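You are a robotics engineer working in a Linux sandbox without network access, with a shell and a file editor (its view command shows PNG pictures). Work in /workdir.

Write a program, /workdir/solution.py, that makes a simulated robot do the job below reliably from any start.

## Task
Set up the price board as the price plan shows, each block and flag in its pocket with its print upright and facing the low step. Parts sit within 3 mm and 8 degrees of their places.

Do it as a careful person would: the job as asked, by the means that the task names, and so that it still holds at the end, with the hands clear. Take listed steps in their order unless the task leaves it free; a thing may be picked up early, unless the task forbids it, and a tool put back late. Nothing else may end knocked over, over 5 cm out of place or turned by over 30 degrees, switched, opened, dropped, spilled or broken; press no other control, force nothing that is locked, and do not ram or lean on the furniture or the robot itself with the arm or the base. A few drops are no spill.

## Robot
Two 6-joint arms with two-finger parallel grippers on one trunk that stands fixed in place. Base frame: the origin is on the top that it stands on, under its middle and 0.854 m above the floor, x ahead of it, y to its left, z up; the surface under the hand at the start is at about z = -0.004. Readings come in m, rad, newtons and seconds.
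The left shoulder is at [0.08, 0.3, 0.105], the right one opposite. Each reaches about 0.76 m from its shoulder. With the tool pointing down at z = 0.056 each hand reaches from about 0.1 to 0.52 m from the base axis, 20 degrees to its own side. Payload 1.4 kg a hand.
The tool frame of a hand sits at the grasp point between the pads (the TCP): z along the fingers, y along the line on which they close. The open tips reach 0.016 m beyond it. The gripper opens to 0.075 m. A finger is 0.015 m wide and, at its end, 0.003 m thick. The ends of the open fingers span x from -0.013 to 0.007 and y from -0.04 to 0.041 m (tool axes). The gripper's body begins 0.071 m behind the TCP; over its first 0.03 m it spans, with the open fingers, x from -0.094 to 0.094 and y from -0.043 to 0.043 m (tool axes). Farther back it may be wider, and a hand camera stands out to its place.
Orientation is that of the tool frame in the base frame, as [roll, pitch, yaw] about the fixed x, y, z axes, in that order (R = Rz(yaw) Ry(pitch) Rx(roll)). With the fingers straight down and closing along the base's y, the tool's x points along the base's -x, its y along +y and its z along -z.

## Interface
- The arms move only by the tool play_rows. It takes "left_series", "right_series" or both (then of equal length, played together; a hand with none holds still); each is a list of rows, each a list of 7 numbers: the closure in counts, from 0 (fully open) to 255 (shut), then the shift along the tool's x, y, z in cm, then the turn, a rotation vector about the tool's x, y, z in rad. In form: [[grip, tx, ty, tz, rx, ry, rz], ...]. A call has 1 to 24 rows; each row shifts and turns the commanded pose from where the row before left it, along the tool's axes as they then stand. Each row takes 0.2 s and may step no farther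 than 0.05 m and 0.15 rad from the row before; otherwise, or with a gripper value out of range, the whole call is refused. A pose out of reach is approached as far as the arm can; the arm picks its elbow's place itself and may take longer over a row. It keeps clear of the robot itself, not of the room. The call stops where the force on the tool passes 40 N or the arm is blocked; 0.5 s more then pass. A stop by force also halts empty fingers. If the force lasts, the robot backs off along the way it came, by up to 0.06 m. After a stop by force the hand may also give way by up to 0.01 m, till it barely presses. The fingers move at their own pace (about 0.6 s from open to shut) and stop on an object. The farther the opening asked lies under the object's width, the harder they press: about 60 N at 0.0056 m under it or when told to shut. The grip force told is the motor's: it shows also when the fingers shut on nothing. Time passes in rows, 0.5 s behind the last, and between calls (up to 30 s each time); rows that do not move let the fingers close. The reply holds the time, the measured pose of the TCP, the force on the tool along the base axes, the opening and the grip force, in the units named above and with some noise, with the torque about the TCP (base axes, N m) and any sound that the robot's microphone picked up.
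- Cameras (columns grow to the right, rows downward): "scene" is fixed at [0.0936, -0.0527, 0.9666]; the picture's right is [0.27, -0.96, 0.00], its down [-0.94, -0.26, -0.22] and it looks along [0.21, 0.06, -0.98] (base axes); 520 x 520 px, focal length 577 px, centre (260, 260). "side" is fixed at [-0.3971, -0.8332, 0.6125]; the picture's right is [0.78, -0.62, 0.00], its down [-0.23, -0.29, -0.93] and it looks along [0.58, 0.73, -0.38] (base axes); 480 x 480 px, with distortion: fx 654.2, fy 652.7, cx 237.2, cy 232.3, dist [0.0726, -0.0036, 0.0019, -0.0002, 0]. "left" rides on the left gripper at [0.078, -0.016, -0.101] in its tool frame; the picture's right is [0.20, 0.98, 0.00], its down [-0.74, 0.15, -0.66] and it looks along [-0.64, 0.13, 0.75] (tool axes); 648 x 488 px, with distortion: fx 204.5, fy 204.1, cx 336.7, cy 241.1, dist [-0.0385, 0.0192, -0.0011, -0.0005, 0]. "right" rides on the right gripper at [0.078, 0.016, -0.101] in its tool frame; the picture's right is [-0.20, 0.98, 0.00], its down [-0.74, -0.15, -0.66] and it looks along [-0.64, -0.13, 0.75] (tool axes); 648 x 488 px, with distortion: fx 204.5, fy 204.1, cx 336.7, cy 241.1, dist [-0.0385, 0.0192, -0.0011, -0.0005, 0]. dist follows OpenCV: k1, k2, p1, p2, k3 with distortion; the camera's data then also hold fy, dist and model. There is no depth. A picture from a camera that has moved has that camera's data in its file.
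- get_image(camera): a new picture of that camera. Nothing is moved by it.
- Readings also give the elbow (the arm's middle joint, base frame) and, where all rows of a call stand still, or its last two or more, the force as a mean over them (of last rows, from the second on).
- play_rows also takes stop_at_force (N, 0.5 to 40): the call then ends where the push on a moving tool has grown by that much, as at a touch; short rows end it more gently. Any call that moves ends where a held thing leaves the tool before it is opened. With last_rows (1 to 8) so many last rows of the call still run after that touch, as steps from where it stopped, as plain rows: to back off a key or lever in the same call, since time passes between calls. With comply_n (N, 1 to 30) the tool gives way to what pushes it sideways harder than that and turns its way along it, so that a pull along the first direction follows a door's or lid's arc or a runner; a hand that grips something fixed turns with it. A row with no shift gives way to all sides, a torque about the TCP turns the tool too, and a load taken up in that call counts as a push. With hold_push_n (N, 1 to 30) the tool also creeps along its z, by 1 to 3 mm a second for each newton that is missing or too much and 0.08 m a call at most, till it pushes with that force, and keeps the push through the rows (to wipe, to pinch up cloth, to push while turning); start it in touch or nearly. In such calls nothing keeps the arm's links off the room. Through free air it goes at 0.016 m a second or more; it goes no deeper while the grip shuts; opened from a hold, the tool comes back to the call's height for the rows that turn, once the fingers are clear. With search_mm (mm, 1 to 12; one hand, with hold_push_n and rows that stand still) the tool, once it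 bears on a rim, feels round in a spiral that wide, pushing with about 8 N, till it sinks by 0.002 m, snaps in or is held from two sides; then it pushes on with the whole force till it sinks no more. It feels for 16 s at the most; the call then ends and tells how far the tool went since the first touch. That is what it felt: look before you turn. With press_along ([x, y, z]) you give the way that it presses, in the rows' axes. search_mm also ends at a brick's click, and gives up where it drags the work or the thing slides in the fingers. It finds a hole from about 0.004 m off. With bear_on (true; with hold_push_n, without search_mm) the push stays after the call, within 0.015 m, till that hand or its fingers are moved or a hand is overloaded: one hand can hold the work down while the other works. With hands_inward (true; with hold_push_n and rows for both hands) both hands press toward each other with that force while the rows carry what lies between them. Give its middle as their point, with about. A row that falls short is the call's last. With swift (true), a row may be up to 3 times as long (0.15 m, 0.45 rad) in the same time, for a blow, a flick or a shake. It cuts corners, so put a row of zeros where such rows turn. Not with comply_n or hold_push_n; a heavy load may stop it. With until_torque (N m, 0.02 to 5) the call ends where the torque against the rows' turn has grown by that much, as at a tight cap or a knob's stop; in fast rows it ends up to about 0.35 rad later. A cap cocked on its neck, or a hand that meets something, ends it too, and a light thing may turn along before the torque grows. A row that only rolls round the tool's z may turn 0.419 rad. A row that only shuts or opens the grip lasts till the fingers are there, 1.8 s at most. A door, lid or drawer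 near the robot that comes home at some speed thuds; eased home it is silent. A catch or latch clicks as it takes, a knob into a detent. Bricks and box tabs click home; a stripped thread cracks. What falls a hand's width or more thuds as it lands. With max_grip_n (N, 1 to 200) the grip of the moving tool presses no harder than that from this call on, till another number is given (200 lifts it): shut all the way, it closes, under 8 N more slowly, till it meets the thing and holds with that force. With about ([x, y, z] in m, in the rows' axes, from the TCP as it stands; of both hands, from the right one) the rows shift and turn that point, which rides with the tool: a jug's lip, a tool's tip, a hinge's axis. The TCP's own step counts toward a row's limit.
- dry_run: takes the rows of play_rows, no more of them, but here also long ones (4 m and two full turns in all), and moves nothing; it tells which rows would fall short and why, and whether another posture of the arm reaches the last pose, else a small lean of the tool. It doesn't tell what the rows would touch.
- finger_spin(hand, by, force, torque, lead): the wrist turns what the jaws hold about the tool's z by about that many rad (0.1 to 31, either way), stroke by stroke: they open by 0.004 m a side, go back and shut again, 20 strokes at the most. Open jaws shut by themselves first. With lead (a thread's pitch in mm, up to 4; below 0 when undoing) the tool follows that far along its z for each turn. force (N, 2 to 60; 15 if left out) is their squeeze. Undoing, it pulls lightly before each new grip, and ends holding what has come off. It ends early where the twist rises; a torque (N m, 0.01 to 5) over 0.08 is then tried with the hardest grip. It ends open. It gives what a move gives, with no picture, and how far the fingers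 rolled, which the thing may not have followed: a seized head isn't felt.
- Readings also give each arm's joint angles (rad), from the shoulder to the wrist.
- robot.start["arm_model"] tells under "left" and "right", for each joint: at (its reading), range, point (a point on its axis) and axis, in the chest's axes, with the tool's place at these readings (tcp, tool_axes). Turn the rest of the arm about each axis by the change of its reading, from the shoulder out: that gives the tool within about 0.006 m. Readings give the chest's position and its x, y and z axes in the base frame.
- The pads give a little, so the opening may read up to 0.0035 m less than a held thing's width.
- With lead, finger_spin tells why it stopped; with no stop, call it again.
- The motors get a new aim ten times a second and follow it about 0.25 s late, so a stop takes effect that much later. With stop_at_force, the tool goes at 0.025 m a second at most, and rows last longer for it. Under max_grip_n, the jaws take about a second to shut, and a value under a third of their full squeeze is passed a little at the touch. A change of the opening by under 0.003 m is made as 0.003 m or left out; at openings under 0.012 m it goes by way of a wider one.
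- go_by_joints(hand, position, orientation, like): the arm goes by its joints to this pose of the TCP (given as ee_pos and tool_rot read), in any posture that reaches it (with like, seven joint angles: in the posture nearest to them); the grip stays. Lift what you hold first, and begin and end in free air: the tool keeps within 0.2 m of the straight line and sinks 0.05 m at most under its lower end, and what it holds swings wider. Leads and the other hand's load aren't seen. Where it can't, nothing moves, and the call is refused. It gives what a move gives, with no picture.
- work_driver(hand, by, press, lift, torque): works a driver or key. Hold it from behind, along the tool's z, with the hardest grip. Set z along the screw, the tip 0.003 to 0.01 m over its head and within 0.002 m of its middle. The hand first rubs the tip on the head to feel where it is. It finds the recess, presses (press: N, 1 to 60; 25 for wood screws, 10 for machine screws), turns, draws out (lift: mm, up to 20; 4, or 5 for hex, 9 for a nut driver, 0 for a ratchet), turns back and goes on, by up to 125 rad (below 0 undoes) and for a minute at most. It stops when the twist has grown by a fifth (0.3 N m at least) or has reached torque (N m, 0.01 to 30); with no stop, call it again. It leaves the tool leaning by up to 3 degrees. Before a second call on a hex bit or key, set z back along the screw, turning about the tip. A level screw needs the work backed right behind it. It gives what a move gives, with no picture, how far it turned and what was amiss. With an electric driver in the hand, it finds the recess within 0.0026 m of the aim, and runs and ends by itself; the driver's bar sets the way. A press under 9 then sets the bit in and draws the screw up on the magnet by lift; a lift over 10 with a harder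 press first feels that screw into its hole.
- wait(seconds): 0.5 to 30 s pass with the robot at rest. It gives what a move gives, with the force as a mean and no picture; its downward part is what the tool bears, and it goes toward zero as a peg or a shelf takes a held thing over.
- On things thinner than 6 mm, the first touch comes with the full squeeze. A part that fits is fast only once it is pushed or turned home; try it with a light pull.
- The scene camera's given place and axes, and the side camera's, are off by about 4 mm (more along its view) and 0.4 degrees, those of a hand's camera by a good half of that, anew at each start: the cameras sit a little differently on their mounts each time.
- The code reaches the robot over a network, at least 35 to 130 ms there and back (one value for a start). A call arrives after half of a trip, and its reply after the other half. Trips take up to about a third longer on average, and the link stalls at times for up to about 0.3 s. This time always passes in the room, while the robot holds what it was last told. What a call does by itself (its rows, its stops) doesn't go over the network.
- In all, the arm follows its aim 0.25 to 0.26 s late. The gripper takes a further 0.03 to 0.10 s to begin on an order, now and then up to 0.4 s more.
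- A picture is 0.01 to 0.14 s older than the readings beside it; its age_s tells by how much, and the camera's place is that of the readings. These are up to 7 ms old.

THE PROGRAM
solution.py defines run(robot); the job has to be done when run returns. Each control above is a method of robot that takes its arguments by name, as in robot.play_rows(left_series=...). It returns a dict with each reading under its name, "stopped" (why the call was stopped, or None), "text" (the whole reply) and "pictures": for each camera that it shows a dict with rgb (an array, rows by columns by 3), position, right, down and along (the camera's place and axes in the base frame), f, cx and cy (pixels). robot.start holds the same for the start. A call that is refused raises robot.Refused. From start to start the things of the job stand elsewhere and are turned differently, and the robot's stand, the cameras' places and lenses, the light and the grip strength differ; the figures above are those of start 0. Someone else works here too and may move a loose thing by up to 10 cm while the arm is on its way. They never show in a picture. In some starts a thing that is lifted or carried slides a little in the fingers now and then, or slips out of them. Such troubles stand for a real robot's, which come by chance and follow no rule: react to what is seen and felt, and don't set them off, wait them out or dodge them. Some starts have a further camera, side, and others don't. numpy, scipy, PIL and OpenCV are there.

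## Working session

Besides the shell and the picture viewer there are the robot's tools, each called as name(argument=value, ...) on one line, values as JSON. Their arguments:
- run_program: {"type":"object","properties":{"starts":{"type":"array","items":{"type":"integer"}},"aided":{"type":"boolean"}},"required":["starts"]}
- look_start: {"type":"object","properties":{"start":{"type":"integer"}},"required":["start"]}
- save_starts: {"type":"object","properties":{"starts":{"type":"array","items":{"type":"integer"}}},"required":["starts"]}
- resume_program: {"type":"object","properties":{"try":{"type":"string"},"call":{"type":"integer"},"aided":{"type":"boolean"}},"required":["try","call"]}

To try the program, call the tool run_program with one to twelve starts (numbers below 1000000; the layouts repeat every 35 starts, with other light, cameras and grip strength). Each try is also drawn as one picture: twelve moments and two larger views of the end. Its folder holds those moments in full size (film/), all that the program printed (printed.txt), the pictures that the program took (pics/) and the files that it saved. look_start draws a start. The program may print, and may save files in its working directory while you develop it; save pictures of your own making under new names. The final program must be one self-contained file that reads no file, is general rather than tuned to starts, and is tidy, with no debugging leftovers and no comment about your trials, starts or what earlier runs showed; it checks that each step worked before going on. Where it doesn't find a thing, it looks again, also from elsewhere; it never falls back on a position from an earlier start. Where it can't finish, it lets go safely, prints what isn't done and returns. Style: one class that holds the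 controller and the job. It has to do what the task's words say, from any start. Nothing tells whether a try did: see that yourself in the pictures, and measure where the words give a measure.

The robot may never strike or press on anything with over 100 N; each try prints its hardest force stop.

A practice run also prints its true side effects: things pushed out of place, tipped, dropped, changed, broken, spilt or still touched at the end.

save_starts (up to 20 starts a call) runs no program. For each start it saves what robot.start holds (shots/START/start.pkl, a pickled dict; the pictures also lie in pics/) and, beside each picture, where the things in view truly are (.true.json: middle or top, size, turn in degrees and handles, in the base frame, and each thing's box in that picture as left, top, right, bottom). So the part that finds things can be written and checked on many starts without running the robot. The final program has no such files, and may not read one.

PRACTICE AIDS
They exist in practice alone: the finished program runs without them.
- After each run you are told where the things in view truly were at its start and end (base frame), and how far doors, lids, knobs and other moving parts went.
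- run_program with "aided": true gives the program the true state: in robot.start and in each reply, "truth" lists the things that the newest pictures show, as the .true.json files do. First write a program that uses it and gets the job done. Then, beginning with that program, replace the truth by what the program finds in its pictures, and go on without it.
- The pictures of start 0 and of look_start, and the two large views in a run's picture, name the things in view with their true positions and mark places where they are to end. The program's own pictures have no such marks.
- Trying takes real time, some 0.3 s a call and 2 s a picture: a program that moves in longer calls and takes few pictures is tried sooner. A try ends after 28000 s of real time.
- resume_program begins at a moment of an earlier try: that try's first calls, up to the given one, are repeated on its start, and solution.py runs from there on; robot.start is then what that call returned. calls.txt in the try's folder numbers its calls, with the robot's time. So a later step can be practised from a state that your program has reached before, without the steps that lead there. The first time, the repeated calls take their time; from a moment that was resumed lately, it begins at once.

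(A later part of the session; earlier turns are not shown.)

View /workdir/tmp/m0.png

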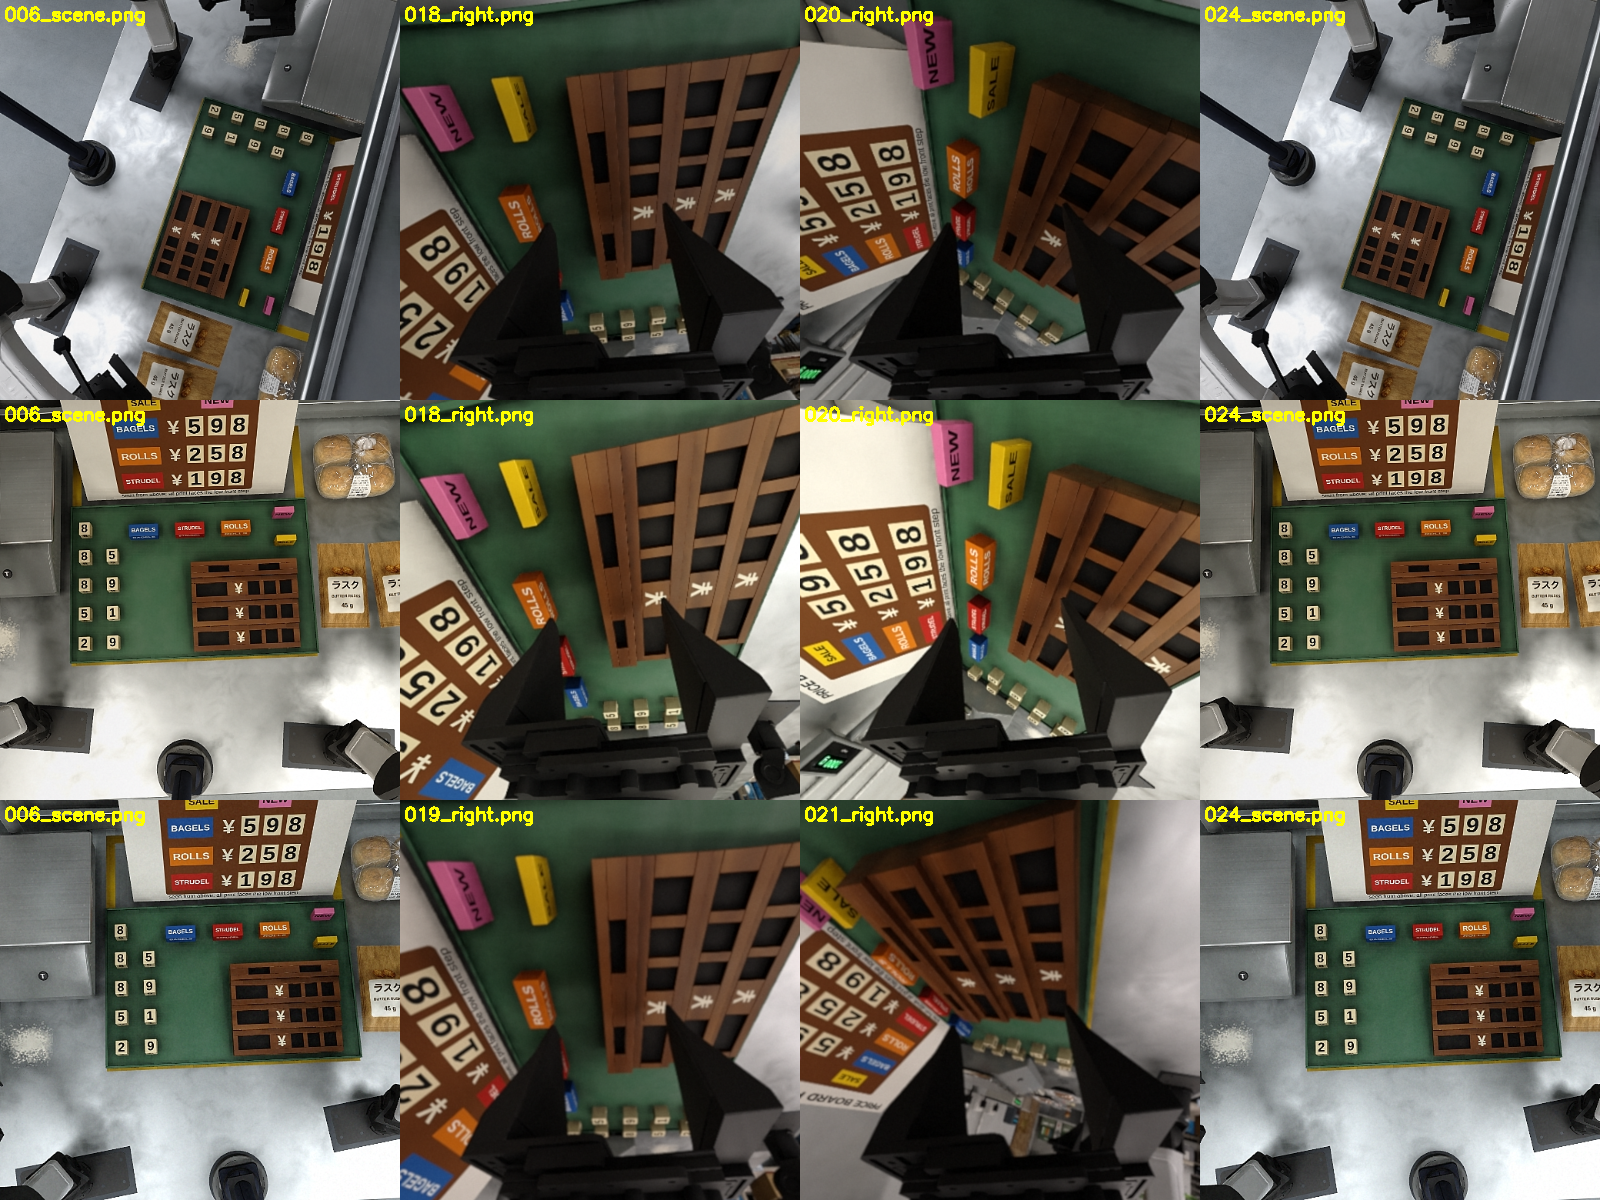

